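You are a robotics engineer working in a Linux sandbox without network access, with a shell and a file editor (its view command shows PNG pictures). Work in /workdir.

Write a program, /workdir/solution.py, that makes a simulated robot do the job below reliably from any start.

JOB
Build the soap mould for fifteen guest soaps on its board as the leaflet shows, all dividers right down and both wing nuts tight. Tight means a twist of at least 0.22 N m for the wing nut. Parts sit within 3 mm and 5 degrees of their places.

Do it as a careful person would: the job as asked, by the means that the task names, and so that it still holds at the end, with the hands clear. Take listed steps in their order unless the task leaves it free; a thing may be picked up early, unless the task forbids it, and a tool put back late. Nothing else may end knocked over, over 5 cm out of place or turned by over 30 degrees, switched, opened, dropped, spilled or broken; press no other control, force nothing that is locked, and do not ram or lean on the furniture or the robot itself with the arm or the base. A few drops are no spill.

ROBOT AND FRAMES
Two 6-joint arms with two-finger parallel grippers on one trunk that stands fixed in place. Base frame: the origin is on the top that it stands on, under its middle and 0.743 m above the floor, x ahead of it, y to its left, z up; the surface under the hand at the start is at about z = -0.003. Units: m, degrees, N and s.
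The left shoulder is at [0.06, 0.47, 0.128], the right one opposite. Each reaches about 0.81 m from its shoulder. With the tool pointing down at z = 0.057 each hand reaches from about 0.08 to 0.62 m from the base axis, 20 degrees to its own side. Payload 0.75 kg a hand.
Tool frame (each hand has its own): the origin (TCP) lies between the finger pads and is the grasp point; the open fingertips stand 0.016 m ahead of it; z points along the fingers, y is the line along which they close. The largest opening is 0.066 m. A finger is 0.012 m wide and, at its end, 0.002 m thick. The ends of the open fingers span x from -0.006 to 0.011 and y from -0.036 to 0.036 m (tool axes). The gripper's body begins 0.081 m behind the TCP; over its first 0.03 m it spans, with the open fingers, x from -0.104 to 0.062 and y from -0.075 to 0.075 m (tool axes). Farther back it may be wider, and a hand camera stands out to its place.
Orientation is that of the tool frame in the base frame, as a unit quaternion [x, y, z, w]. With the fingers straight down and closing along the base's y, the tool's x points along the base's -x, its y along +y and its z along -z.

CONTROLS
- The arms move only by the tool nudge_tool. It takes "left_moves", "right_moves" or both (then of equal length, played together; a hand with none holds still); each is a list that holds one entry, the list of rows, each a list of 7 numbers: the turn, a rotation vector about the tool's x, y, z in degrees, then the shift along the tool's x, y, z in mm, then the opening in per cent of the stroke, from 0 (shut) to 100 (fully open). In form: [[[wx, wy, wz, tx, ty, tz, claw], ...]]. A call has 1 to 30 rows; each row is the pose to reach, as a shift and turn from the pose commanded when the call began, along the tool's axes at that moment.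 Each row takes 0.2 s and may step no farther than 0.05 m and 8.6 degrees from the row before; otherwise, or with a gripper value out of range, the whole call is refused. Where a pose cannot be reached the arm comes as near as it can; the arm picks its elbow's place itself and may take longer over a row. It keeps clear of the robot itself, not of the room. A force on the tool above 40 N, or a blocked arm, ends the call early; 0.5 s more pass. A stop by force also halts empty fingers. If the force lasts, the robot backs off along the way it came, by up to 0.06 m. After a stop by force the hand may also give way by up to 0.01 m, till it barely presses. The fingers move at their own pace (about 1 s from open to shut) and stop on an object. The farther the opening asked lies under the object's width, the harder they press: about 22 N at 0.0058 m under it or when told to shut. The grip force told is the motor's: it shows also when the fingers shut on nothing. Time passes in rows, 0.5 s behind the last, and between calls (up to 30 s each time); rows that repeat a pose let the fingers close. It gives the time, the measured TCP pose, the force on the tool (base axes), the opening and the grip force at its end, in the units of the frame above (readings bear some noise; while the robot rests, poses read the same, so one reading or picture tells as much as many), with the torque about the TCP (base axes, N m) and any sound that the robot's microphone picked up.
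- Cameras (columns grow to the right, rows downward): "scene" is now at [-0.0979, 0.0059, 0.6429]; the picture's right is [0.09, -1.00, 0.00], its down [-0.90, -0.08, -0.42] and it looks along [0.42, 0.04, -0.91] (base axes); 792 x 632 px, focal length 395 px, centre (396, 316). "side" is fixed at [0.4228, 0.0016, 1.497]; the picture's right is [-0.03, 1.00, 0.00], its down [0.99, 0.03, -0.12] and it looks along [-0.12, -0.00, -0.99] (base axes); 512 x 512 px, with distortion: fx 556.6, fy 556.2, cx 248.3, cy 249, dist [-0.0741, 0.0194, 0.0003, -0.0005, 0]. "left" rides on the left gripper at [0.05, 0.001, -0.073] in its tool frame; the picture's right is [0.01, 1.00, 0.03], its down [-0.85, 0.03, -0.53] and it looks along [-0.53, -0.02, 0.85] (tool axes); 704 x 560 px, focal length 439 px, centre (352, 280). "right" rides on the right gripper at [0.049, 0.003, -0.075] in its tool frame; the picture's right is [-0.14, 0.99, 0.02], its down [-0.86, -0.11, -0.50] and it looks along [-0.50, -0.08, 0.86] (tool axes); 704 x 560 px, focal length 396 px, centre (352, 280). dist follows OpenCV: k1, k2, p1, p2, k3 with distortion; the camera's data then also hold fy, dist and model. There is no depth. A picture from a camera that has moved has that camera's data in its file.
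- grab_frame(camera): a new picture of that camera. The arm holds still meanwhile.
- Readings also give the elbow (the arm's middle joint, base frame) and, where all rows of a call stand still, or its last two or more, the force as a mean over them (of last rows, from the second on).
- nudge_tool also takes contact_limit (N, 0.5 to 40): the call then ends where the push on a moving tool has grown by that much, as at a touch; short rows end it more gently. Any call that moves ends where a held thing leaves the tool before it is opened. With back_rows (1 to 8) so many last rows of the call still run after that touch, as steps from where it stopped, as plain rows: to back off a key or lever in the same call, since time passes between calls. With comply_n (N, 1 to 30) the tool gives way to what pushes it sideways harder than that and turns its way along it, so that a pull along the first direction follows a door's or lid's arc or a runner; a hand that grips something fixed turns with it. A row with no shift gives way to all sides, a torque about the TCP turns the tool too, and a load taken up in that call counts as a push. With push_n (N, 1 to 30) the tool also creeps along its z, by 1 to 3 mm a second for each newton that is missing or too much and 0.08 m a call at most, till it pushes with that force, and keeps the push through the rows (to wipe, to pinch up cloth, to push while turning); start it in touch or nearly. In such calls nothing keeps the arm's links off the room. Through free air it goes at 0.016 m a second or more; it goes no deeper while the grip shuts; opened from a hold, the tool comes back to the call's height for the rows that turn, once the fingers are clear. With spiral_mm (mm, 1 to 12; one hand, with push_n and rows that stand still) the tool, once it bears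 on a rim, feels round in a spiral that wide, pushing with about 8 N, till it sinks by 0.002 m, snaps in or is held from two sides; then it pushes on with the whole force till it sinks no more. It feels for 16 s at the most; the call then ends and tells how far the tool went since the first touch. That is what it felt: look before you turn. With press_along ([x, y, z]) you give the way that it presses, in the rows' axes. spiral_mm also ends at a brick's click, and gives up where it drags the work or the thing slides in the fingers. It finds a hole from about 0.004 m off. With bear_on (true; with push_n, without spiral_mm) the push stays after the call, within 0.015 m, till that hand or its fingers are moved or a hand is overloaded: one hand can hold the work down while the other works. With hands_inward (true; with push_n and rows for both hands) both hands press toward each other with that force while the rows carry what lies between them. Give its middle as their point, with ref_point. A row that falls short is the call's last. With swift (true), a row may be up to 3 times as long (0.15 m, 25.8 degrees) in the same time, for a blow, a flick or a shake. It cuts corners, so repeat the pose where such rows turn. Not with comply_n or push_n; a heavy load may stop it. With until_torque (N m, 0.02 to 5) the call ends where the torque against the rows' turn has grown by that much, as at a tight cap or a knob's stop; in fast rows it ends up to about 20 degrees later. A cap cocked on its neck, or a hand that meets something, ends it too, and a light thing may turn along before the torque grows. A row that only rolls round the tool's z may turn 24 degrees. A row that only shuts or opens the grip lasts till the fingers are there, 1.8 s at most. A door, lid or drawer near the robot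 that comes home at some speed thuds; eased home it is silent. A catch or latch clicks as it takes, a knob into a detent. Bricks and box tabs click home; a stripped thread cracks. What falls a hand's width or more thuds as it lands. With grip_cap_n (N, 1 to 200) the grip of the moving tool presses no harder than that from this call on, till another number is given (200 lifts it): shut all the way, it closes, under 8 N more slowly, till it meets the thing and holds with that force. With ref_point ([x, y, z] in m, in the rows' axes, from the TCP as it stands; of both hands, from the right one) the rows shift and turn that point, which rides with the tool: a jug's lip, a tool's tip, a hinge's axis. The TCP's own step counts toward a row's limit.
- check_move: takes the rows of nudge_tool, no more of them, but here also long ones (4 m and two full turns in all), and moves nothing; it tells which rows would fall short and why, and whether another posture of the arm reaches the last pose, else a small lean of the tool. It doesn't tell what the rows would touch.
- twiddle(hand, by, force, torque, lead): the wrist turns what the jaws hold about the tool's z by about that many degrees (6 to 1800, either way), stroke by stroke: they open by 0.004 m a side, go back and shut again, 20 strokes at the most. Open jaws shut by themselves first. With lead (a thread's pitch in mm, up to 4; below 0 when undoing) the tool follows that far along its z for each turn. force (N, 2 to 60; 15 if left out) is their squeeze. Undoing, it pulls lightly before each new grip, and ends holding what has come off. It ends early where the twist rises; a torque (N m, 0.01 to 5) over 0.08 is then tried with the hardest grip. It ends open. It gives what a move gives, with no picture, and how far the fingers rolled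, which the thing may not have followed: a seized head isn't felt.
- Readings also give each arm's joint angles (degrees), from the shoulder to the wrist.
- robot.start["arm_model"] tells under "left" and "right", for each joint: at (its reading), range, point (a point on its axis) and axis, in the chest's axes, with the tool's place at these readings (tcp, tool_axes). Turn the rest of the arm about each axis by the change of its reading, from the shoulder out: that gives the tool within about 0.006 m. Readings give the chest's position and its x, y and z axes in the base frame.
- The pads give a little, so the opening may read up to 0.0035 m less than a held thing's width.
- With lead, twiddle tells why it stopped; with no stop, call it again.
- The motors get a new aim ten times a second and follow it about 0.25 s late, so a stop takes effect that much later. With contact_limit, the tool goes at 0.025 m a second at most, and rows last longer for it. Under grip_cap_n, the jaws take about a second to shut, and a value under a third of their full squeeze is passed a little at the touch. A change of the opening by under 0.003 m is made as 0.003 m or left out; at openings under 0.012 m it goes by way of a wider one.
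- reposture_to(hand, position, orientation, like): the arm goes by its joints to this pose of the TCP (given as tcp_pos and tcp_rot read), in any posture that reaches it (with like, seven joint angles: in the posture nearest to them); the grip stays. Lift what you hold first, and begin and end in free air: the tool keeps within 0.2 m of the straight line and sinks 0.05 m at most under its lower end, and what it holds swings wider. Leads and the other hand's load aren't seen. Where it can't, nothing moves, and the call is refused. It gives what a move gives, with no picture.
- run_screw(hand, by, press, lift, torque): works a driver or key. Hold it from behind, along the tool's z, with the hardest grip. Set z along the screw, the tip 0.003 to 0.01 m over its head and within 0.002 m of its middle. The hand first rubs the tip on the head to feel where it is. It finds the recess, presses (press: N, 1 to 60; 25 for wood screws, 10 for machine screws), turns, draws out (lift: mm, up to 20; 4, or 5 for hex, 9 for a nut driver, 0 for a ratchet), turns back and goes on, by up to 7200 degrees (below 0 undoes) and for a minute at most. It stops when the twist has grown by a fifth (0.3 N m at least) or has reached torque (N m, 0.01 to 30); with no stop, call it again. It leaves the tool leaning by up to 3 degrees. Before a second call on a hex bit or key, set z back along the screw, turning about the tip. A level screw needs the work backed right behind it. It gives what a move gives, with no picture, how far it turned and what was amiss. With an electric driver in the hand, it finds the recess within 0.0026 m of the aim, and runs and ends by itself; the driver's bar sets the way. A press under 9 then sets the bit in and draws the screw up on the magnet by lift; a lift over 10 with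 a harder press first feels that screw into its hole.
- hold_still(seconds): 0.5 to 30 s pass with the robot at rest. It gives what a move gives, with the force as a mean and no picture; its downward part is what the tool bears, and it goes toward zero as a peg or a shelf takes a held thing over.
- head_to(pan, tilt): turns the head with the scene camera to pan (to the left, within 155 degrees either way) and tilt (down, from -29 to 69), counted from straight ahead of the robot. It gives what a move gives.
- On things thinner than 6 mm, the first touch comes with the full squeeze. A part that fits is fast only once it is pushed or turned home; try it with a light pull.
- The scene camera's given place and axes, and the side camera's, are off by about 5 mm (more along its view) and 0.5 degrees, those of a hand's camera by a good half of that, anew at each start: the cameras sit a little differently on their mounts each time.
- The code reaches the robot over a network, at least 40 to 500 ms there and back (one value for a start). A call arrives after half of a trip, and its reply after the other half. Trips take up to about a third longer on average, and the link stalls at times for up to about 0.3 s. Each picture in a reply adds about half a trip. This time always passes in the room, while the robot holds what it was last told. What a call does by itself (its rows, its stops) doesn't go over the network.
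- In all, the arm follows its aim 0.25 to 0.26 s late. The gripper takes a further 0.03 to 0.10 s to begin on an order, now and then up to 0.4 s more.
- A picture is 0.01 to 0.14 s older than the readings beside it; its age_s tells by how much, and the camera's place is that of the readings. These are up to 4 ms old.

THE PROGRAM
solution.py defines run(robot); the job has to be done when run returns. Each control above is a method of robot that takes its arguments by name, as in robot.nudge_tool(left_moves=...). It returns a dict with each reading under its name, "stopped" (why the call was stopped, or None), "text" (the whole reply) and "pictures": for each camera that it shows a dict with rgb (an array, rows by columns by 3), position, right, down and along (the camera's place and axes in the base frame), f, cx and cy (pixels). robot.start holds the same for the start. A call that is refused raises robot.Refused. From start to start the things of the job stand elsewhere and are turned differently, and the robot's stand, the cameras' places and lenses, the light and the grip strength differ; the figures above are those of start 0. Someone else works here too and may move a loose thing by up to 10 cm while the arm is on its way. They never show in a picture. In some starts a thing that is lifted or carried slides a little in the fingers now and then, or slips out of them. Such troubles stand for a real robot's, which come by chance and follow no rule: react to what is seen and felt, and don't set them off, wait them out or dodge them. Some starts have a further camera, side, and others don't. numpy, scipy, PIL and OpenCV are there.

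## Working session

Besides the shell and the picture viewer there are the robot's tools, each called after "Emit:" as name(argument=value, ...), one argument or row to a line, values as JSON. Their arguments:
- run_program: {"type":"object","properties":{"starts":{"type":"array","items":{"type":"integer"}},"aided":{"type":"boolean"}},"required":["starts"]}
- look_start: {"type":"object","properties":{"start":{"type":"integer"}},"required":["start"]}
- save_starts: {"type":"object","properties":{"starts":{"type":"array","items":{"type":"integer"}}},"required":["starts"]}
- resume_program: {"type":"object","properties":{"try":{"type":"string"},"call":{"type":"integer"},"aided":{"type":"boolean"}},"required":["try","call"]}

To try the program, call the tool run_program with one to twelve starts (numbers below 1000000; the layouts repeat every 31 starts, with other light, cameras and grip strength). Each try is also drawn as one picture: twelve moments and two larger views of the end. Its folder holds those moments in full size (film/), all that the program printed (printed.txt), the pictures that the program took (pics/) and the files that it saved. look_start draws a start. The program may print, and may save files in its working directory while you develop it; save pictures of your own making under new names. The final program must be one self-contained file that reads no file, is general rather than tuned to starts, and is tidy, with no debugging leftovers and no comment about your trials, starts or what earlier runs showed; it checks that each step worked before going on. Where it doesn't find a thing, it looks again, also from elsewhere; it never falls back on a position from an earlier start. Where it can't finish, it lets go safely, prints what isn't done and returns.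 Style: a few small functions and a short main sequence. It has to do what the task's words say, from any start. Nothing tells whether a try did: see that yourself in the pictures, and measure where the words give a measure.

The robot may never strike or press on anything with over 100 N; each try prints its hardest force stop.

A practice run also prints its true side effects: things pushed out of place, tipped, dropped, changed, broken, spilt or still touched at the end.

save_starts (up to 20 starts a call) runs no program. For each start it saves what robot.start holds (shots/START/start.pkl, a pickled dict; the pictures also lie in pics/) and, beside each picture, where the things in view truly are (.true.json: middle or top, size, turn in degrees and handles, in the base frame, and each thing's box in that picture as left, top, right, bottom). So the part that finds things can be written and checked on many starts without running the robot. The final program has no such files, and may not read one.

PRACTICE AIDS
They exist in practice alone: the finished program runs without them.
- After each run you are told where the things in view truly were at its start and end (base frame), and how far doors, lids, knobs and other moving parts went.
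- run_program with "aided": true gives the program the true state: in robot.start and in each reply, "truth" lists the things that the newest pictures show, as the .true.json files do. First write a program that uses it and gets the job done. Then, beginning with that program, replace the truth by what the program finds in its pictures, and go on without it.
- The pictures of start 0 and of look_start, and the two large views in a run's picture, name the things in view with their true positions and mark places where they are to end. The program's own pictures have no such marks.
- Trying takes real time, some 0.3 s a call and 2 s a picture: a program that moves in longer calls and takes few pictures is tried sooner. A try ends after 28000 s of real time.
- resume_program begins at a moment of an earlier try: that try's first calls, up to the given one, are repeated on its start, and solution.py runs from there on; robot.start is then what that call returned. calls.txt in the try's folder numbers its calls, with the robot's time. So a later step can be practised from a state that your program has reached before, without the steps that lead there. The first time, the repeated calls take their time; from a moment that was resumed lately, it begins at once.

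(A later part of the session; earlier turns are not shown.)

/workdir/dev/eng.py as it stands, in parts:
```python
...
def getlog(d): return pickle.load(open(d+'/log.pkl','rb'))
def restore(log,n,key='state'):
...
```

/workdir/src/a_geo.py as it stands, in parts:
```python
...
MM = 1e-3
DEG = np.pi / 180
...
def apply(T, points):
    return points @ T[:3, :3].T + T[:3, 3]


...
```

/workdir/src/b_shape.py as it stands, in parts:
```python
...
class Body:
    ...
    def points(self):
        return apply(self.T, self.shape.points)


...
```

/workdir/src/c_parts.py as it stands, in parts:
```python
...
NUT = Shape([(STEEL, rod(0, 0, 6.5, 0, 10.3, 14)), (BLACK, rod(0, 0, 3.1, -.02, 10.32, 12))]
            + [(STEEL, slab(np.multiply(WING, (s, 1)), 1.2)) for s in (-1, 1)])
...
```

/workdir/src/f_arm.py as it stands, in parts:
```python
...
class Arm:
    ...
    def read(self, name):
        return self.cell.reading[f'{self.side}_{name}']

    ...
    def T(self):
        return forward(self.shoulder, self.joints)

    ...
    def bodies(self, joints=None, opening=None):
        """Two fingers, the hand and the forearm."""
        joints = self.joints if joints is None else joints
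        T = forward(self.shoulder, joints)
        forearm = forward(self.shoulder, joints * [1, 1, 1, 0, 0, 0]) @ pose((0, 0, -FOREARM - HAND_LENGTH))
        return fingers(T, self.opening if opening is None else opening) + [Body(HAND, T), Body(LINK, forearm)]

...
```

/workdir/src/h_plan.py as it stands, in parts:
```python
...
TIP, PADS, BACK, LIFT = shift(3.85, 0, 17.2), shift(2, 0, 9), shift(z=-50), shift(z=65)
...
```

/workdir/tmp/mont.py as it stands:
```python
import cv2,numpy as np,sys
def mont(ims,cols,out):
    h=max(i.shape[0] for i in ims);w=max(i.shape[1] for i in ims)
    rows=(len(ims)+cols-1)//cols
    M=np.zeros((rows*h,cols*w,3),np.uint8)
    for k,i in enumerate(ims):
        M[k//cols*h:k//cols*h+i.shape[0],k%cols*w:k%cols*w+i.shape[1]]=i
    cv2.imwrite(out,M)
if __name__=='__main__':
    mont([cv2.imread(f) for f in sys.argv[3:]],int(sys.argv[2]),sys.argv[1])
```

```bash
cd /workdir; for s in 31 32 35 37; do echo == $s; sed -n '/DONE clamp/,$p' runs/030_start$s/notes.txt | grep -E "PLAN wing|TROUBLE f|DONE wing" | sed 's/PLAN wing nut//;s/TROUBLE fetch . //;s/stopped in //;s/(left hand): the held thing//;s/the tool.*//;s/\[\[//;s/\]\]//;s/ -\?\.0[01] / /' | cut -c1-45 | tr '\n' ';'; echo; done; grep -h stroke runs/030_start3[1245]/notes.txt | grep "\] \[" | cut -d' ' -f3- | paste - -
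```

```text
== 31
673: no hand can get at the wing nut;679:  left 45 [120.0 80.0 .70];698:  right 0 [284.5 -125.6 80.7];906: DONE wing nut;910: no hand can get at the wing nut;917:  left 101 [160.0 200.0 7.0];925: the fingers did not close on the part 2.;944:  left 45 [240.0 240.0 .70];963:  left 0 [280.2 128.3 80.7];1166: DONE wing nut;
== 32
996:  left 105 [120.0 120.0 -6.6];1018:  left 75 [120.0 120.0 -6.6];1039:  left 60 [400.0 -40.0 -12.9];1062:  right 0 [243.0 -85.6 67.1];1261: DONE wing nut;1268:  left 60 [120.0 160.0 -12.9];1286:  left 0 [251.1 168.3 67.1];1343: the part is not seen in the fingers;1362:  left 130 [360.0 400.0 -6.6];1382:  left 45 [320.0 360.0 -12.9];1391: row 9  left ;1402:  left 45 [320.0 360.0 -12.9];1412: row 7  left ;1419:  left 130 [320.0 360.0 -6.6];1439:  left 45 [320.0 360.0 -12.9];1448: row 3  left ;1455:  left 0 [251.1 168.3 67.1];1457: the part is no longer where it was;1465:  left 0 [251.1 168.3 67.1];1673: DONE wing nut;
== 35
919:  left 75 [240.0 240.0 14.1];939:  left 45 [120.0 80.0 7.8];950: row 26  left ;964:  left 76 [200.0 160.0 14.1];983:  left 45 [120.0 80.0 7.8];992: row 4  left ;1005:  left 45 [120.0 80.0 7.8];1015: row 3  left ;1029:  left 30 [120.0 80.0 7.8];1051:  right 0 [302.8 -199.7 87.8];1272: DONE wing nut;1276:  left 60 [320.0 360.0 7.8];1295:  left 0 [276.2 52.9 87.8];1493: DONE wing nut;
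== 37
812:  left 105 [320.0 360.0 2.9];831:  left 45 [120.0 80.0 -3.4];853:  right 0 [251.1 -83.0 76.5];1054: DONE wing nut;1116:  left 50 [320.0 360.0 2.9];1135:  left 45 [320.0 360.0 -3.4];1145: row 9  left ;1152:  left 45 [360.0 400.0 -3.4];1161: row 4  left ;1169:  left 0 [298.4 166.6 76.5];1384: DONE wing nut;
13 .01 11.9 [1.9 -2.8 6.0] [.15 .24 .21 .25 .35]	13 .04 12.2 [-1.0 3.8 4.8] [.09 .25 .28 .31 .38 .48]
13 .03 12.5 [.84 -2.8 4.9] [.15 .10 .18 .33 .34 .39]	13 .05 12.2 [-.23 3.0 8.1] [.07 .12 .26 .20 .41]
13 .08 12.6 [1.4 -3.3 3.5] [.07 .16 .26 .35 .45]	13 -.02 11.9 [.26 .76 7.5] [.07 .23 .30 .37]
13 .02 12.2 [1.1 -2.1 8.7] [.11 .13 .22 .32 .37]	13 .01 11.8 [-1.0 2.2 4.6] [.09 .18 .27 .43]
```

```bash
cd /workdir/dev; cat > np.py <<'EOF'
"""np.py runs: nut pinches"""
from eng import *
for a in sys.argv[1:]:
    d=glob.glob('/workdir/runs/%03d_start%s'%(int(a.split('_')[0]),a.split('_')[1]))[0];log=getlog(d)
    for n in range(5,len(log)-3):
        e=log[n]
        if e['name']!='nudge_tool': continue
        s=next(iter(e['kw']))[:-6];p=next(x for x in log[n-1::-1] if 'left_opening' in x['r'])
        if e['kw'][s+'_moves'][0][-1][6]>0 or p['r'][s+'_opening']<.045: continue
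        m=max(k for k in range(n) if 'after' in log[k]);c=restore(log,m,'after');arm=c.arms[s=='right'];c.reading=e['r']
        nut=min(c.loose,key=lambda b:norm(b.middle-arm.T[:3,3]),default=None)
        if not nut or nut.shape is not NUT or arm.T[2,3]>.05 or abs(arm.T[:3,1]@nut.T[:3,0])<.95: continue
        tr=min((t for t in log[m]['r']['truth'] if t['name']=='wing nut'),key=lambda t:norm(t['centre']-nut.middle))
        print(a,n,'op',*[round(log[k]['r'].get(s+'_opening',0)*1e3,1) for k in (n,n+1,n+2)],'G',arm.read('grip_force'),'tip in nut',((inv(nut.T)@arm.T@TIP)[:3,3]/MM).round(1),'z',(nut.T[:3,:3].T@arm.T[:3,2]).round(1)[1:],'up',nut.T[2,1:3].round(1),'tilt',tr['tilt'],'low',round((min(f.points[:,2].min() for f in arm.bodies()[:2])-nut.points[:,2].min())/MM,1),'Fz',arm.read('force')[2])
EOF
python3 np.py 30_3{1,2,4,5,6,7} | grep -v "up \[-\?0. *1"
```

```text
30_31 687 op 34.5 34.5 34.5 G 33.1 tip in nut [-1.4 -2.6 10.1] z [-0.7 -0.7] up [1. 0.] tilt 90 low 0.1 Fz 16.2
30_32 1005 op 34.6 34.6 34.6 G 28.2 tip in nut [-0.5 -1.5 13.6] z [-1.   0.3] up [1. 0.] tilt 90 low 3.5 Fz -0.9
30_32 1028 op 34.6 34.6 34.6 G 27.7 tip in nut [ 0.6 -1.5  9.6] z [-1.  -0.3] up [ 0.9 -0.5] tilt 116 low 1.2 Fz -0.1
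30_32 1049 op 33.3 33.3 33.3 G 28.1 tip in nut [ 0.5 -0.5 10.7] z [-0.9 -0.5] up [1. 0.] tilt 90 low 3.3 Fz -0.2
30_32 1276 op 34.6 34.6 34.6 G 27.8 tip in nut [-0.9 -1.8 12.5] z [-0.9 -0.5] up [1. 0.] tilt 90 low 2.0 Fz 2.6
30_32 1371 op 34.6 34.6 34.6 G 28.1 tip in nut [ 1.6 -3.2 16.7] z [-0.8  0.6] up [ 0.9 -0.5] tilt 116 low -1.3 Fz 0.0
30_32 1390 op 33.6 0.0 9.9 G 27.8 tip in nut [-1.3 -2.5  9.8] z [-0.7 -0.7] up [1. 0.] tilt 90 low 0.2 Fz -0.2
30_32 1411 op 33.6 0.0 9.9 G 27.5 tip in nut [ 1.4 -2.6 10.3] z [-0.7 -0.7] up [1. 0.] tilt 90 low 0.2 Fz 0.2
30_32 1428 op 34.6 34.6 34.6 G 27.7 tip in nut [-1.2 -3.2 15.5] z [-0.8  0.6] up [ 0.9 -0.5] tilt 116 low -0.7 Fz 6.1
30_32 1447 op 33.0 0.0 9.9 G 28.1 tip in nut [-1.8 -3.1  8.6] z [-0.7 -0.7] up [1. 0.] tilt 90 low -0.5 Fz 7.1
30_34 998 op 34.6 34.6 34.6 G 21.3 tip in nut [ 0.8 -4.3 13.4] z [-1.   0.3] up [1. 0.] tilt 90 low 0.6 Fz 15.7
30_34 1016 op 33.8 33.8 33.8 G 20.7 tip in nut [ 0.8 -2.2  9.5] z [-0.7 -0.7] up [1. 0.] tilt 90 low 0.5 Fz 12.4
30_35 928 op 34.6 34.6 34.6 G 32.9 tip in nut [ 0.  -3.6  9.6] z [-1.  -0.3] up [1. 0.] tilt 90 low 1.4 Fz 1.2
30_35 947 op 33.4 33.4 33.4 G 33.3 tip in nut [ 0.  -2.9  9. ] z [-0.7 -0.7] up [1. 0.] tilt 90 low -0.2 Fz 9.9
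30_35 972 op 30.4 30.4 30.4 G 33.2 tip in nut [ 4.1 -0.4  9.4] z [-1.  -0.3] up [ 0.9 -0.5] tilt 116 low 0.6 Fz 7.5
30_35 991 op 33.4 0.0 9.9 G 32.7 tip in nut [-1.  -3.5  9.8] z [-0.7 -0.7] up [1. 0.] tilt 90 low -0.8 Fz 9.0
30_35 1014 op 33.4 9.9 9.9 G 32.9 tip in nut [-0.4 -1.8 11.4] z [-0.7 -0.7] up [1. 0.] tilt 90 low 1.0 Fz 2.7
30_35 1285 op 34.6 34.6 34.6 G 33.2 tip in nut [ 0.6 -2.8 12. ] z [-0.9 -0.5] up [1. 0.] tilt 90 low 1.0 Fz -1.2
30_36 765 op 34.3 34.3 34.3 G 32.9 tip in nut [-2.5 -2.2  9.2] z [-0.9 -0.5] up [1. 0.] tilt 90 low 1.6 Fz 5.9
30_36 1016 op 34.6 34.6 34.6 G 32.8 tip in nut [ 0.4 -5.4 14.2] z [-1.   0.3] up [1. 0.] tilt 90 low -0.4 Fz 8.3
30_36 1037 op 33.3 33.3 33.3 G 32.7 tip in nut [-0.5 -2.1 10.7] z [-0.7 -0.7] up [1. 0.] tilt 90 low 0.7 Fz 10.9
30_37 820 op 34.5 34.5 34.5 G 28.4 tip in nut [-1.  -4.9 12.1] z [-1.   0.3] up [1. 0.] tilt 90 low 0.1 Fz 0.5
30_37 840 op 33.5 33.5 33.5 G 27.9 tip in nut [-0.8 -2.7 10.9] z [-0.7 -0.7] up [1. 0.] tilt 90 low 0.1 Fz 8.5
30_37 1125 op 34.5 34.5 34.5 G 27.8 tip in nut [ 1.6 -1.4 11. ] z [-0.8 -0.6] up [1. 0.] tilt 90 low 1.6 Fz 0.4
30_37 1144 op 33.5 0.0 10.0 G 28.3 tip in nut [-1.7 -2.8  9.3] z [-0.7 -0.7] up [1. 0.] tilt 90 low -0.1 Fz 6.9
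30_37 1160 op 33.5 0.0 10.0 G 28.2 tip in nut [-0.6 -3.1  9.8] z [-0.7 -0.7] up [1. 0.] tilt 90 low -0.4 Fz 12.3
```

```bash
cd /workdir/dev; python3 - <<'EOF'
s=open('np.py').read()
s=s[:s.index("        print(a,n")]+"        w=apply(inv(arm.T)@nut.T,np.array([0,0,15*MM]))/MM;u=arm.T[:3,:3].T@nut.T[:3,2];L.append((round(arm.opening,1),int(log[n+1]['r'].get(s+'_opening',1)>.03),round(w[0],1),round(w[2],1),round(np.arctan2(u[0],-u[2])/DEG)))\nprint('; '.join(' '.join(map(str,x)) for x in sorted(L)))\n"
s=s.replace("for a in sys","L=[]\nfor a in sys")
open('np.py','w').write(s)
EOF
python3 np.py 30_3{1,2,4,5,6,7}
```

```text
30.4 1 10.0 15.0 75; 32.6 1 0.7 4.0 0; 33.0 0 6.1 10.4 45; 33.3 1 0.4 14.6 -60; 33.3 1 5.4 12.7 45; 33.4 0 5.1 11.0 45; 33.4 0 5.1 13.4 45; 33.4 1 6.0 10.9 45; 33.5 0 5.3 11.3 45; 33.5 0 5.9 11.2 45; 33.5 1 4.9 12.4 45; 33.6 0 5.4 12.0 45; 33.6 0 5.8 11.7 45; 33.8 1 -1.3 5.3 0; 33.8 1 6.2 11.7 45; 34.2 1 -0.1 4.5 0; 34.3 1 -0.1 12.4 -60; 34.5 1 -1.3 4.8 0; 34.5 1 -1.2 5.1 0; 34.5 1 0.2 5.1 0; 34.5 1 0.8 4.9 0; 34.5 1 1.6 13.6 -50; 34.5 1 4.9 9.0 45; 34.5 1 5.5 11.9 45; 34.5 1 7.9 13.2 105; 34.6 1 -1.3 3.5 0; 34.6 1 -1.0 14.3 -75; 34.6 1 -0.5 6.5 0; 34.6 1 -0.4 12.3 -75; 34.6 1 -0.0 6.3 0; 34.6 1 0.1 5.4 0; 34.6 1 0.2 5.2 0; 34.6 1 0.2 6.2 0; 34.6 1 2.1 16.1 -105; 34.6 1 2.2 14.4 -130; 34.6 1 2.6 13.2 -60; 34.6 1 2.6 14.4 -60; 34.6 1 3.1 13.6 -130; 34.6 1 3.5 9.5 15; 34.6 1 4.1 8.7 30; 34.6 1 4.2 9.4 -45; 34.6 1 6.0 12.2 105; 34.6 1 6.6 13.4 105
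```

```bash
cd /workdir && wc -l src/* && cat build.sh && cat src/h_plan.py
```

```text
   78 src/a_geo.py
  126 src/b_shape.py
   35 src/c_parts.py
  142 src/d_fit.py
  133 src/d_zfind.py
   47 src/e_kin.py
  239 src/f_arm.py
  232 src/g_look.py
  119 src/h_plan.py
  242 src/i_move.py
  142 src/j_nuts.py
   85 src/k_main.py
 1620 total
#!/bin/sh
# build.sh [dev main file]
cd /workdir
cat src/*.py > solution.py
if [ -n "$1" ]; then cat dev/foot.py "$@" >> solution.py; fi
python3 -m py_compile solution.py && wc -l solution.py
# ---------------------------------------------------------------- choosing grasps

TIP, PADS, BACK, LIFT = shift(3.85, 0, 17.2), shift(2, 0, 9), shift(z=-50), shift(z=65)
Step = namedtuple('Step', 'arm grasp width T')  # an arm, its grasp, the opening that this gives, and where the part goes


class Grasps:
    """Ways to hold a part: the tool's pose in its frame, the least and most opening (mm) and what speaks against it."""

    def __init__(self, ways):
        self.poses, self.widths, self.costs = map(np.array, zip(*ways))

    def apart(self):
        """Which pairs of grasps leave room between the two hands, also while one of them draws back."""
        solids = [np.vstack([apply(finger.T, corners) for finger in fingers(np.eye(4), 40)]) for corners in FINGER.corners]
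        ways = unit(np.array([way for way in product((-2, -1, 0, 1, 2), repeat=3) if 2 in np.abs(way)], float))
        extents = [spots_of(self.poses, np.r_[corners, apply(BACK, corners)]) @ ways.T for corners in solids + HAND.corners]
        lows, highs = (np.float32([extreme(extent, axis=1) for extent in extents]) for extreme in (np.min, np.max))
        return np.array([(low[:, None, None] - highs).max(3).min((0, 1)) > 13 * MM for low in np.swapaxes(lows, 0, 1)])


def grasps_across(shape):
    """The ways to hold a long part across its thickness or its height."""
    length = shape.size[0] / MM
    for roll in (0, 90, 180, 270):
        width, height = shape.size[[2, 1] if roll % 180 else [1, 2]] / MM
        depth = 10.5 if shape is BAR and not roll else min(22, height - .5)
        for x, tilt, flip in product(np.arange(-4, 5) * (10 if length < 150 else 11), range(-60, 61, 15), (0, 180)):
            tip = shift(x, 0, height / 2 - depth + 5 * abs(np.sin(tilt * DEG))) @ turn(y=180 + tilt) @ turn(z=flip)
            cost = (tilt / 45) ** 2 + (x * np.prod(shape.size) / 4e-3) ** 2 + abs(x) / 100
            yield pose(shape.middle) @ turn(x=roll) @ tip @ inv(TIP), (width - 2.2, width + 2), cost


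def ends(part, T):
    """How far, in mm and in its axes, the part's two lower ends are from where they would be at T."""
    points = np.outer([-.5, .5], part.shape.size * [1, 0, 0])
    return (apply(inv(T) @ part.T, points) - points) / MM


class Place:
    """Where a part belongs on the board, and over how many millimetres it slides into that place."""

    def __init__(self, name, shape, T, slide, flips=(0,)):
        self.name, self.shape, self.slide = name, shape, slide
        self.poses = [T @ turn(z=flip) for flip in flips]

    def guides(self, part, goal):
        """Whether the part already stands well in the guides that lead to this goal."""
        off = ends(part, goal)
        return abs(off[:, :2]).max() < 7 and off[:, 2].max() < max(self.slide - 9, self.slide / 2)


def effort(arm, tools, above=LIFT):
    """How awkward it is to take or leave a part with the tool at these poses; infinite if the hand meets the table."""
    costs = np.max([strain(arm.solve(T)) for T in (tools, tools @ BACK, above @ tools)], axis=0)
    lowest = (tools[..., 2, :3] @ np.vstack(HAND.corners).T).min(-1) + tools[..., 2, 3]
    return np.where((lowest > arm.cell.table + 8 * MM) & (tools[..., 2, 2] < -.45), costs, np.inf)


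def access(arm, part, grasps, T, above=LIFT, spare=14):
    """What each grasp costs with the part at T and above it; infinite where the hand, opened by spare mm, can't be."""
    sunk = arm.cell.table - apply(T, part.shape.points)[:, 2].min()
    tools = pose((0, 0, sunk * (sunk > -3.5 * MM))) @ T @ grasps.poses
    joints, costs = arm.solve(tools), effort(arm, tools, above)
    others = arm.cell.things(part)
    for k in np.flatnonzero(np.isfinite(costs)):
        bodies = arm.bodies(joints[k], min(OPEN, grasps.widths[k, 1] + spare))
        bodies.append(Body(HAND, tools[k] @ BACK))
        room = min(clearance(bodies[:2], others), clearance(bodies[2:], others) - 6 * MM) / MM
        costs[k] += 2 / (1 + room) if room > 0 and arm.allowed(joints[k]) else np.inf
    return costs + arm.cell.whim(len(costs)) / 3


def meetings(cell, shape):
    """Poses in the air above the board at which a part can change hands."""
    cube = Rotation.create_group('O').as_matrix()
    turns = np.vstack([cube, about(2, np.pi / 4) @ cube, about(1, np.pi / 4) @ cube])
    return np.array([pose((.26, y, .22), R) @ pose(-shape.middle) for y in (-.08, 0, .08) for R in turns])


def plan(cell, part, place):
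    """The steps that bring a part to its place, from hand to hand if need be."""
    grasps, hover = Grasps(grasps_across(part.shape)), shift(z=place.slide + 20)
    begun = [T for T in cell.board.T @ place.poses if place.guides(part, T)]
    goals = begun or cell.board.T @ place.poses
    picks = np.array([access(arm, part, grasps, part.T) for arm in cell.arms])
    puts = np.array([[access(arm, part, grasps, T, hover, 4) for T in goals] for arm in cell.arms])
    askew = ((grasps.poses @ PADS)[:, 0, 3] / (9 * MM)) ** 2 * (part.shape in DIVIDERS)  # they have to be pressed in
    stages = [puts.min(1) + grasps.costs + askew]  # the cost of holding the part so, with 0, 1, 2 changes of hands ahead
    if (picks + stages[0]).min() > 4 and not begun:
        spots, apart = meetings(cell, part.shape), np.where(grasps.apart(), 0, np.inf)
        holds = np.array([strain(arm.solve(spots[:, None] @ grasps.poses)) + strain(arm.solve(spots[:, None] @ grasps.poses @ BACK))
                          + (1 - spots[:, None, 2, 2]) / 2 for arm in cell.arms]) / 2
        holds[:, (spots[:, None] @ grasps.poses)[..., 2, 2] > .1] = np.inf
        while len(stages) < 2 + np.isinf(picks + stages).all():
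            stages.append(np.array([np.min([giver + (apart + taker + stages[-1][1 - a]).min(1)
                                            for giver, taker in zip(holds[a], holds[1 - a])], axis=0) for a in (0, 1)]) + grasps.costs + 1)
    totals = picks + stages
    if np.isinf(totals.min()):
        raise Trouble(f'no hand can bring the {place.name} to its place')
    changes, a, k = np.unravel_index(totals.argmin(), totals.shape)
    steps = []
    for stage in stages[:changes][::-1]:
        costs = holds[a][:, k, None] + holds[1 - a] + stage[1 - a] + apart[k]
        spot, then = np.unravel_index(costs.argmin(), costs.shape)
        steps.append(Step(cell.arms[a], grasps.poses[k], grasps.widths[k], spots[spot]))
        a, k = 1 - a, then
    plan.cost = totals.min()
    return steps + [Step(cell.arms[a], grasps.poses[k], grasps.widths[k], goals[puts[a, :, k].argmin()])]


PLACES = ([Place('long wall', LONG_WALL, turn(z=side) @ shift(y=-66), 22) for side in (0, 180)]
          + [Place('end wall', END_WALL, turn(z=side) @ shift(y=-112), 45) for side in (90, 270)]
          + [Place('long divider', LONG_DIVIDER, shift(y=y), 45, (0, 180)) for y in LANES]
          + [Place('short divider', SHORT_DIVIDER, shift(x=x) @ turn(z=90), 52, (0, 180)) for x in CROSSINGS[::-1]]
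          + [Place('clamp bar', BAR, shift(x, 0, 36) @ turn(z=90), 28, (0, 180)) for x in STUDS]
          + [Place('wing nut', NUT, shift(x, 0, 63) @ turn(z=90), 10, (0, 180)) for x in STUDS])
```

```bash
cd /workdir && cat src/i_move.py
```

```text
# ---------------------------------------------------------------- taking and fitting parts

def still_there(arm, part):
    """Takes a last look at a loose part from just above it."""
    before = part.T
    if part.shape is not NUT:
        return best_fit(arm, arm.view(), part, [shift(*step) @ before for step in 4 * np.r_[np.eye(4, 3), -np.eye(3)]])
    found = relocate(arm, arm.view(), part)
    if part.T[2, 2] > .9 and part.T[:3, 0] @ before[:3, 0] < 0:
        part.T = part.T @ turn(z=180)
    return found and norm(gap(before, part.T)[3:]) < 20 * DEG


def take(part, step):
    """Grips a part that lies there or that the other hand holds."""
    arm, grasp, width, _ = step
    giver = arm.other
    arm.travel(arm.solve(part.T @ grasp @ BACK), OPEN)
    if giver.load is part:
        regrip(giver, arm.view())
    elif not still_there(arm, part):
        raise Trouble('the part is no longer where it was')
    under = part.points[:, 2].min() - min(finger.points[:, 2].min() for finger in fingers(part.T @ grasp, 0))
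    tool = pose((0, 0, max(0, under - 1.5 * MM) * (giver.load is not part))) @ part.T @ grasp
    arm.line(tool @ shift(z=-28), claw=min(OPEN, width[1] + 14))
    arm.creep(tool)
    arm.set_claw(0)
    if not width[0] < arm.opening < width[1]:
        raise Trouble('the fingers did not close on the part %.1f' % arm.opening)
    arm.load, arm.grip = part, inv(arm.T) @ part.T
    arm.grip[1, 3] -= apply(arm.grip, part.shape.middle)[1]
    if giver.load is part:
        let_go(giver, 16)


def held(arm):
    if not arm.load:
        raise Trouble('the part is no longer in the hand')
    return arm.load


def hand_over(giving, taking):
    part = held(giving.arm)
    giving.arm.travel(giving.arm.solve(giving.T @ giving.grasp))
    take(part, taking)


def let_go(arm, spare):
    arm.load = None
    arm.set_claw(min(OPEN, arm.opening + spare))
    arm.line(arm.T @ BACK, .012)


def looseness(part):
    """How far a held part may be off its supposed place in the fingers."""
    return spread(2, 1, 2, 3, 2, 3) if part.shape is NUT else spread(3, 1, 3, 1, 3, 1)


def slips(part, scale):
    """The ways in which a held part may have slid and turned in the fingers."""
    if part.shape is NUT:
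        slides, turns = product(range(-4, 5), repeat=2), product(range(-14, 15, 7), range(-21, 22, 7), range(-14, 15, 7))
    else:
        slides = product(range(-10, 11), range(-7, 11))
        turns = [(0, angle, 0) for angle in np.arange(-15, 15.1, 1.5 * MM / part.shape.radius / DEG)]
    slides = np.array([shift(1.5 * scale * x, 0, 1.5 * scale * z) for x, z in slides])
    return (slides[:, None] @ [turn(*np.multiply(angles, scale)) for angles in turns]).reshape(-1, 4, 4)


def regrip(arm, view):
    """Finds out from a picture how the part sits in the fingers, even if it has slid."""
    part, pads, hands = arm.load, arm.T @ PADS, arm.cell.hands()
    clues, outcomes = Clues(view, hands), []
    for scale in (0, 1, 2.5):
        trial = Body(part.shape, part.T)
        if scale:
            poses = pads @ slips(part, scale) @ inv(pads) @ part.T
            trial.T = clues.rank(part.shape, poses, scale * min(2 * MM, part.shape.radius / 20) / view.pixel(part.middle))[0][0]
        share, _ = fit([view], [trial], [Group([trial], pads, looseness(part))], arm.cell.things(part) + hands, (8, 4, 2))
        outcomes.append((share[0], trial.T))
        share, T = max(outcomes, key=lambda outcome: outcome[0])
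        if scale and share > .65:
            break
    g = sh(gap(np.eye(4), inv(pads) @ T @ inv(part.T) @ pads))
    if abs(g).max() > 5 or share < .6: note('regrip', [o[0] for o in outcomes], g)
    if share < .45:
        raise Trouble('the part is not seen in the fingers')
    part.T, arm.grip = T, inv(arm.T) @ T


def watch(arm, T, shape):
    """Brings the free hand's camera to where it has a part at T in full sight, from the side and above."""
    distances = .17 + shape.size[0] / 5 + np.array([0, .04, .08])
    postures, (azimuth, elevation, distance) = viewpoints(arm, T[:3, 3], distances, (25, 35, 45), (0, 150, 180, 210), (14, 22, 30))
    aside = np.arcsin(np.clip(abs(np.cos(azimuth * DEG) * T[0, 1] + np.sin(azimuth * DEG) * T[1, 1]), 0, 1)) / DEG
    tools, lens = forward(arm.shoulder, postures), View(arm.cell.first[arm.side], arm.mount)
    sight = cv2.distanceTransform(np.uint8(np.pad(~outline(lens, fingers(np.eye(4), OPEN)), 1)), cv2.DIST_L2, 3)
    corners = apply(T, box(-.5, .5, 0, 0, -.02, .025) * [shape.size[0], 0, 1])
    hidden = (sample(sight, lens.project(spots_of(inv(tools), corners))[0]) < 20).mean(1)
    costs = strain(postures) + abs(aside - 55) / 40 + abs(elevation - 35) / 30 + 8 * hidden + 10 * distance + 9 * (tools[:, 0, 3] > .42)
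    return go_and_see(arm, postures, costs)


def gauge(arm, side):
    """Fits this hand's camera and the view from the side to the mould, and the held part to both pictures."""
    cell, part, own = arm.cell, arm.load, arm.view()
    hands, views = cell.hands(), [own, side]
    for body, place in zip(cell.mould[1:], PLACES):
        body.T = cell.board.T @ place.poses[0]
    cameras = [Group([own, part], arm.T, spread(1.5, 1.5, 1.5, .2, .2, .2)), Group([side], part.T, spread(2, 2, 2, .3, .3, .3))]
    fit(views[-1:], cell.mould, cameras[-1:], hands + [part], (8, 3))
    arm.seen_at(own)
    regrip(arm, own if part.shape is NUT else side)
    groups = [Group([part], arm.T @ TIP, looseness(part)), *cameras]
    groups += [Group([body], body.T, spread(.4, .4, .1, .2, .05, 2 if body.shape is BAR else .1)) for body in cell.mould[1:]]
    gauge.dbg = fit(views, [part] + cell.mould, groups, hands, (10, 5, 2))[0]
    for hand, view in zip((arm, arm.other), views):
        hand.seen_at(view)
    arm.grip = inv(arm.T) @ part.T


def sink(arm, millimetres):
    """The turn of the shoulder that lowers the hand by so much."""
    return np.array([0, millimetres * MM / norm((arm.T[:3, 3] - arm.shoulder)[:2]), 0, 0, 0, 0])


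def align(arm, entry):
    """Holds the part just above where lowering the arm from the shoulder takes it to the entry pose."""
    goal = arm.solve(entry @ inv(arm.grip)) - sink(arm, 7)
    levers = np.array([HAND_LENGTH, HAND_LENGTH, arm.load.shape.size[0] / 2])
    for k in range(12):
        if abs(arm.joints - goal).max() > DEG or ends(arm.load, entry)[:, 2].min() < 3:
            arm.drive([goal - sink(arm, 4), goal])
        *moved, now = forward(arm.shoulder, arm.joints + 1e-4 * np.eye(7, 6)[[1, 3, 4, 5, 6]]) @ arm.grip
        slopes = np.array([gap(now, T) / 1e-4 for T in moved]).T
        change = np.linalg.solve(slopes[[0, 1, 2, 5]], gap(now, entry)[[0, 1, 2, 5]])[1:]
        off = abs(change) * levers > (.18 + .025 * k) * MM
        if not off.any():
            break
        arm.dither(arm.joints + np.r_[0, 0, 0, change * off], np.r_[0, 0, 0, off])


def ease(arm, goal, swing):
    """Goes to these joint angles while the wrist wiggles the hand every way, by swing degrees."""
    ways = np.sign((goal - arm.joints).round(5)) * [1, 1, 1, 0, 0, 0]
    wiggle = swing * DEG * np.sin(np.outer([*range(14), 0, 0], [0, 0, 0, 1.57, 1.05, 2.3]))
    path = [*np.linspace(arm.joints, goal, 10), *[goal] * 6]
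    arm.send([arm.command(joints, ways) + aside for joints, aside in zip(path, wiggle)])


def enter(arm, mouth):
    """Sets both ends of the held part a few millimetres into their guides. Tells whether the cameras see them in."""
    align(arm, seat(arm.cell, arm.load.shape, mouth))
    gauge(arm, arm.other.view())
    entry = seat(arm.cell, arm.load.shape, mouth)
    align(arm, entry)
    arm.drive(np.linspace(arm.joints, arm.joints + sink(arm, ends(arm.load, entry)[:, 2].mean() + 5), 6)[1:])
    for swing in (.5, .8, 0):
        gauge(arm, arm.other.view())
        e = ends(arm.load, entry)
        if e[:, 2].max() > -2: push_home.L.append('no' if swing else 'NO' + fmt([e[0, 0], e[:, 1], e[:, 2]]))
        if e[:, 2].max() < -2:
            return True
        if swing:
            ease(arm, arm.solve(entry @ shift(np.clip(e[0, 2] - e[1, 2], -3, 3) / 2, 0, -6) @ inv(arm.grip)), swing)
    return False


def push_home(arm, goal):
    """Presses the part down its guides in stages, a wall along their outer side, as far as it goes.

    A divider fits tightly, so the command runs ahead by as much as the arm has given way.
    At a hitch the part is relieved and shaken straight.
    """
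    part, hitches, relaxed = arm.load, 0, arm.lead
    outward, enough = 2.5 * (part.shape in WALLS), 2.5 if part.shape is NUT else .9
    height = ends(part, goal)[:, 2].mean()
    while height > enough + .5 * min(hitches, 3) and hitches < 6 and abs(part.T[2, 0]) < 7 * DEG:
        target = arm.solve(goal @ shift(0, -outward, height - 11 if height > 9 else -5) @ inv(arm.grip))
        ease(arm, target, .3 + .1 * hitches)
        arm.lead = arm.lead + .8 * (target - arm.joints) * (part.shape in DIVIDERS)
        gauge(arm, arm.other.view())
        before, height = height, ends(part, goal)[:, 2].mean()
        hitches += height > before - 2
        push_home.L.append('%.0f/%.0f' % (height, arm.read('force')[2]) + fmt(ends(part, goal).mean(0)[:2]) * int(height > before - 2))
        if height > enough and arm.read('force')[2] > (15 if height > before - 2 else 24):
            arm.lead = relaxed
            ease(arm, arm.solve(goal @ shift(z=height + 1) @ inv(arm.grip)), .6)


def leave(arm, part, goal):
    """Lets go of a part in its place, and makes sure that it stays right down."""
    cell, arm.load, arm.lead = arm.cell, None, np.zeros(6)
    arm.drive([arm.joints])
    let_go(arm, 8)
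    view, outcomes = arm.other.view(), []
    for trial in (Body(part.shape, goal), Body(part.shape, part.T)):
        groups = [Group([trial], trial.T, spread(.5, .5, 3, .2, 1, 5 if part.shape is NUT else .3)),
                  Group([view], goal, spread(1, 1, 1, .1, .1, .1))]
        outcomes.append((fit([view], [trial] + cell.mould, groups, cell.hands(), (6, 3, 2))[0][0], trial.T))
    share, part.T = max(outcomes, key=lambda outcome: outcome[0])
    note('LEFT', *push_home.L, share, ends(part, goal)[:, 2])
    if share < .5 or ends(part, goal)[:, 2].max() > (6 if part.shape is NUT else 2.2):
        raise Trouble('the part has not stayed down in its place')
    cell.loose.remove(part)
    cell.mould.append(part)
    part.T = goal


def insert(arm, place, goal):
    """Fits the held part into its place while the other hand's camera watches."""
    part, above = held(arm), shift(z=place.slide)
    arm.other.park()
    push_home.L = []
    if not place.guides(part, goal):
        arm.travel(arm.solve(shift(z=20) @ above @ goal @ inv(arm.grip)))
    gauge(arm, watch(arm.other, above @ goal, part.shape))
    for _ in range(4):
        if place.guides(part, goal) or enter(arm, above @ goal):
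            with suppress(Trouble):
                push_home(arm, goal)
            if place.guides(part, goal):
                return leave(arm, part, goal)
            arm.lead = np.zeros(6)
        arm.line(shift(z=10 - ends(held(arm), above @ goal)[:, 2].min()) @ arm.T, .005)
    raise Trouble(f'the {place.name} does not go in')


def seat(cell, shape, goal):
    """A part's place, shifted by as much as the parts that guide its ends are off theirs."""
    host, span = {END_WALL: (LONG_WALL, 59), LONG_DIVIDER: (END_WALL, 108), SHORT_DIVIDER: (LONG_DIVIDER, 19.5)}.get(shape, (None, 0))
    if not host:
        return goal
    misses = []
    for end in apply(goal, np.array([[-span, 0, 0], [span, 0, 0]]) * MM):
        body = min((b for b in cell.mould if b.shape is host), key=lambda b: norm(b.middle - end))
        proper = min((cell.board.T @ T for place in PLACES if place.shape is host for T in place.poses), key=lambda T: norm(T - body.T))
        misses.append(np.clip((apply(body.T @ inv(proper), end) - end) @ goal[:3, :3] / MM, -1.3, 1.3))
    x, y, _ = np.mean(misses, axis=0)
    return goal @ shift(x, y) @ turn(z=(misses[1][1] - misses[0][1]) / max(2 * span, 110) / DEG)
```

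```bash
cd /workdir && cat src/j_nuts.py src/k_main.py
```

```text
# ---------------------------------------------------------------- the wing nuts

THREAD = 6  # mm that a nut has to be screwed down
TIGHT = .33  # N m, well over what is asked


def pinches(tilts):
    """The ways to hold a nut by the tips of its wings, with the tool so many degrees off its axis."""
    for tilt, flip in product(tilts, (90, 270)):
        pads = shift(z=14) @ turn(x=180 + tilt) @ turn(z=flip)
        yield pads @ (shift(z=6.5) @ inv(TIP) if tilt else shift(z=-6.5)), (32.8 if tilt else 30, 38), abs(abs(tilt) - 45) / 60


def grabs():
    """The ways to get hold of a lying nut anyhow, just to move it."""
    for heading, lean, flip in product(range(0, 360, 15), (15, 40), (0, 180)):
        pads = shift(z=12) @ turn(x=-90) @ turn(z=heading) @ turn(y=180 + lean) @ turn(z=flip)
        yield pads @ shift(z=6) @ inv(TIP), (7, 38), 2 * abs(np.sin(2 * heading * DEG)) + abs(np.cos(heading * DEG)) / 2


def free_spots(cell, part, rest):
    """Poses, turned every way, in which the part would rest on the table well clear of everything and of the shoulders."""
    spots = [shift(x, y) for x in range(120, 401, 40) for y in range(-400, 401, 40) if np.hypot(x - 60, abs(y) - 470) > 280]
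    poses = [spot @ turn(z=yaw) @ rest for spot in spots for yaw in range(0, 360, 30)]
    return np.reshape([T for T in poses if clearance([Body(part.shape, T)], cell.things(part)) > 25 * MM], (-1, 4, 4))


def best_move(cell, part, grasps, spots, takers):
    """The easiest step that takes a part to one of these spots; None if there is none.

    One of the takers, each an arm with its grasps and their further costs, has to get at the part there.
    """
    least, move, far = np.inf, None, 2 * norm(spots[:, :3, 3] - part.middle, axis=1)
    onward = np.min([effort(taker, spots[:, None] @ ways.poses) + costs for taker, ways, costs in takers], axis=(0, 2))
    for arm in cell.arms:
        picks = access(arm, part, grasps, part.T) + grasps.costs
        rough = (effort(arm, spots[:, None] @ grasps.poses[picks < np.inf]) + picks[picks < np.inf]).min(1, initial=np.inf) + onward + far
        for k in np.argsort(rough)[:150]:
            if rough[k] + .3 < least:
                totals = picks + access(arm, part, grasps, spots[k]) + far[k]
                totals += np.min([access(taker, part, ways, spots[k]) + costs for taker, ways, costs in takers])
                if totals.min() < least:
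                    least, move = totals.min(), Step(arm, grasps.poses[totals.argmin()], grasps.widths[totals.argmin()], spots[k])
    return move


def plan_nut(cell, nut, place):
    """The nut's next step: on to its stud if it stands ready, else to stand ready, else to lie handier."""
    goals, from_above, slanting = cell.board.T @ place.poses, Grasps(pinches([0])), Grasps(pinches(range(-60, 61, 15)))
    arm = cell.nearest(goals[0, :3, 3])
    picks = access(arm, nut, from_above, nut.T)
    if picks.min() < 3:
        grasp = from_above.poses[picks.argmin()]
        return [Step(arm, grasp, from_above.widths[0], goals[abs(arm.solve(goals @ grasp)[:, 5]).argmin()])]
    standing, lying = (free_spots(cell, nut, rest) for rest in rests(cell, NUT)[:2])
    righters = [(a, slanting, effort(a, standing[:, None] @ slanting.poses).min(0) + slanting.costs) for a in cell.arms]
    move = (best_move(cell, nut, slanting, standing, [(arm, from_above, 0)])
            or best_move(cell, nut, slanting, standing @ turn(x=15), [(arm, from_above, 0)])
            or best_move(cell, nut, Grasps(grabs()), lying, righters))
    if not move:
        raise Trouble('no hand can get at the wing nut')
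    return [move]


def put_down(arm, T):
    """Sets the held part on the table."""
    arm.travel(arm.solve(shift(z=30) @ T @ inv(arm.grip)))
    arm.creep(shift(z=-2) @ T @ inv(arm.grip))
    arm.load.T = T
    let_go(arm, 16)


def lay_aside(arm):
    """Sets the held part on a free spot of the table, whichever way up the grip allows."""
    cell, part = arm.cell, arm.load
    grasps = Grasps([(inv(arm.grip), (0, arm.opening), 0)])
    spots = np.vstack([free_spots(cell, part, rest) for rest in rests(cell, part.shape, fallen=True)])
    costs = effort(arm, spots @ grasps.poses[0]) - spots[:, 2, 2]
    for k in np.argsort(costs)[:np.isfinite(costs).sum()]:
        if access(arm, part, grasps, spots[k])[0] < 9:
            under = cell.table - min(finger.points[:, 2].min() for finger in fingers(spots[k] @ grasps.poses[0], arm.opening + 16))
            return put_down(arm, pose((0, 0, max(0, under))) @ spots[k])
    raise Trouble('there is no room to set the part down')


def over_stud(arm, T, height, roll):
    """Joint angles that point the fingers down along a stud, their tips so many millimetres above the bar."""
    joints = np.r_[arm.solve(T @ shift(z=height - THREAD) @ turn(y=180) @ pose((0, 0, -TIP[2, 3])))[:5], roll * DEG]
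    return arm.solve(forward(arm.shoulder, joints) @ shift(x=-2))


def twist(arm):
    """The torque against the hand's clockwise roll."""
    return -arm.told_pose[:3, 2] @ arm.read('moment')


def find_hand(arm, T):
    """Corrects where the empty hand is from what its camera shows of the mould around T."""
    view, mould = arm.view(), arm.cell.mould
    for body, place in zip(mould[1:], PLACES):
        body.T = arm.cell.board.T @ place.poses[0]
    groups = [Group([view], T, spread(2, 2, 3, .3, .3, .3))]
    groups += [Group([body], body.T, spread(.4, .4, .1, .2, .05, 2 if body.shape is BAR else .1)) for body in mould[1:]]
    fit([view], [body for body in mould if body.shape is not NUT], groups, arm.cell.hands(), (16, 8, 4, 2))
    arm.seen_at(view)


def stroke(arm, T, height, roll, idle):
    """Grips the nut by its hub and turns it by half a turn, pressing lightly. Tells whether it has become tight."""
    arm.drive([over_stud(arm, T, height, roll - 8), over_stud(arm, T, height, roll)])
    idle.append(twist(arm))
    arm.set_claw(0)
    if not 5 < arm.opening < 38:
        raise Trouble('the fingers did not close on the wing nut')
    turned, lacking = 0, 0
    L = []
    while turned < 180 and lacking >= 0:
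        turned = min(180, turned + np.clip(100 * lacking, 8, 30))
        arm.send([arm.command(over_stud(arm, T, height - .7, roll + turned), np.array([0, 1, 0, 0, 0, 1]))])
        lacking = TIGHT + np.median(idle) - twist(arm); L.append(twist(arm))
    if len(idle) in (1, 10) or max(L) > .2: note('stroke', len(idle), idle[-1], arm.opening, (inv(T) @ arm.T)[:3, 3] / MM + [0, 0, THREAD - 17.2], L if max(L) > .17 else np.mean(L))
    arm.send([arm.command(arm.joints)])
    arm.set_claw(50)
    return lacking < 0


def tighten(cell, place):
    """Screws a nut down its stud, stroke by stroke, until the wrist feels that it is tight."""
    T = cell.board.T @ place.poses[0]
    arm, idle = cell.nearest(T[:3, 3]), []
    roll = np.clip(arm.solve(T @ turn(y=180))[5] / DEG % 180 - 180, -155, -15)
    arm.other.park()
    arm.travel(over_stud(arm, T, 50, roll + 90), OPEN)
    for height in (30, 12):
        arm.line(forward(arm.shoulder, over_stud(arm, T, height, roll + 90)), .005)
        find_hand(arm, T)
    for count in range(24):
        if stroke(arm, T, max(6.5, 10 - count / 2), roll, idle):
            return arm.line(arm.T @ BACK, .012)
    raise Trouble('the wing nut does not get tight')


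# ---------------------------------------------------------------- the job

def withdraw(cell):
    """Takes both hands, the empty one first, out of whatever they were at and to their rest."""
    for arm in sorted(cell.arms, key=lambda arm: bool(arm.load)):
        if arm.sent is not None:
            if not arm.load and arm.claw < OPEN:
                arm.set_claw(min(OPEN, arm.opening + 10))
            room = arm.room(arm.joints)
            if room < 20 * MM:
                backward = not arm.load and arm.room(arm.solve(arm.T @ BACK)) > room
                arm.line(arm.T @ BACK if backward else LIFT @ arm.T, .012)
        arm.park()


def insist(cell, tries, action, *arguments):
    """Does something; after any trouble it backs off and tries again."""
    for attempt in range(1, tries + 1):
        try:
            if attempt > 1:
                withdraw(cell)
            return action(*arguments)
        except Trouble as trouble:
            note('TROUBLE', action.__name__, attempt, str(trouble)[:90])
            if attempt == tries:
                raise
            cell.setbacks += 1


def empty_hands(cell):
    for arm in cell.arms:
        if arm.load:
            arm.other.park()
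            lay_aside(arm)


def fetch(cell, place):
    """Brings a part into this place; a nut is set on the table until it stands ready for the hand that puts it on."""
    empty_hands(cell)
    for _ in range(5):
        part = pick_out(cell, place)
        part.tries += 1
        steps = (plan_nut if part.shape is NUT else plan)(cell, part, place)
        note('PLAN', place.name, [(a.side, (g @ TIP)[0, 3].round(3), round(np.arccos(-g[2, 2]) / DEG)) for a, g, _, _ in steps], steps[-1].T[:3, 3] / MM if part.shape is NUT else '')
        steps[0].arm.other.park()
        take(part, steps[0])
        if not place.guides(part, steps[-1].T):
            steps[0].arm.line(LIFT @ steps[0].arm.T, .012)
        for giving, taking in zip(steps, steps[1:]):
            insist(cell, 3, hand_over, giving, taking)
        arm, _, _, T = steps[-1]
        if T[2, 3] > cell.board.T[2, 3] - MM:
            return insist(cell, 3, insert, arm, place, T)
        put_down(arm, T)
        part.tries = 0
    raise Trouble(f'the {place.name} does not stand up')


def build(cell):
    insist(cell, 2, withdraw, cell)
    survey(cell)
    for arm in cell.arms:
        insist(cell, 3, calibrate, arm)
    for place in PLACES:
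        insist(cell, 10, fetch, cell, place)
        if place.shape is NUT:
            insist(cell, 4, tighten, cell, place)
        cell.setbacks = 0
        cell.picture('scene'); note('DONE', place.name)
        yield place


def run(robot):
    cell, done = Cell(robot), []
    try:
        done.extend(build(cell))
    except Trouble as trouble:
        print(f'Given up: {trouble}.')
    try:
        insist(cell, 3, empty_hands, cell)
        insist(cell, 3, withdraw, cell)
    except Trouble as trouble:
        print(f'The hands are not clear: {trouble}.')
    undone = [place.name for place in PLACES if place not in done]
    print('Not done: ' + ', '.join(undone) if undone else 'The mould is built and both wing nuts are tight.')
```

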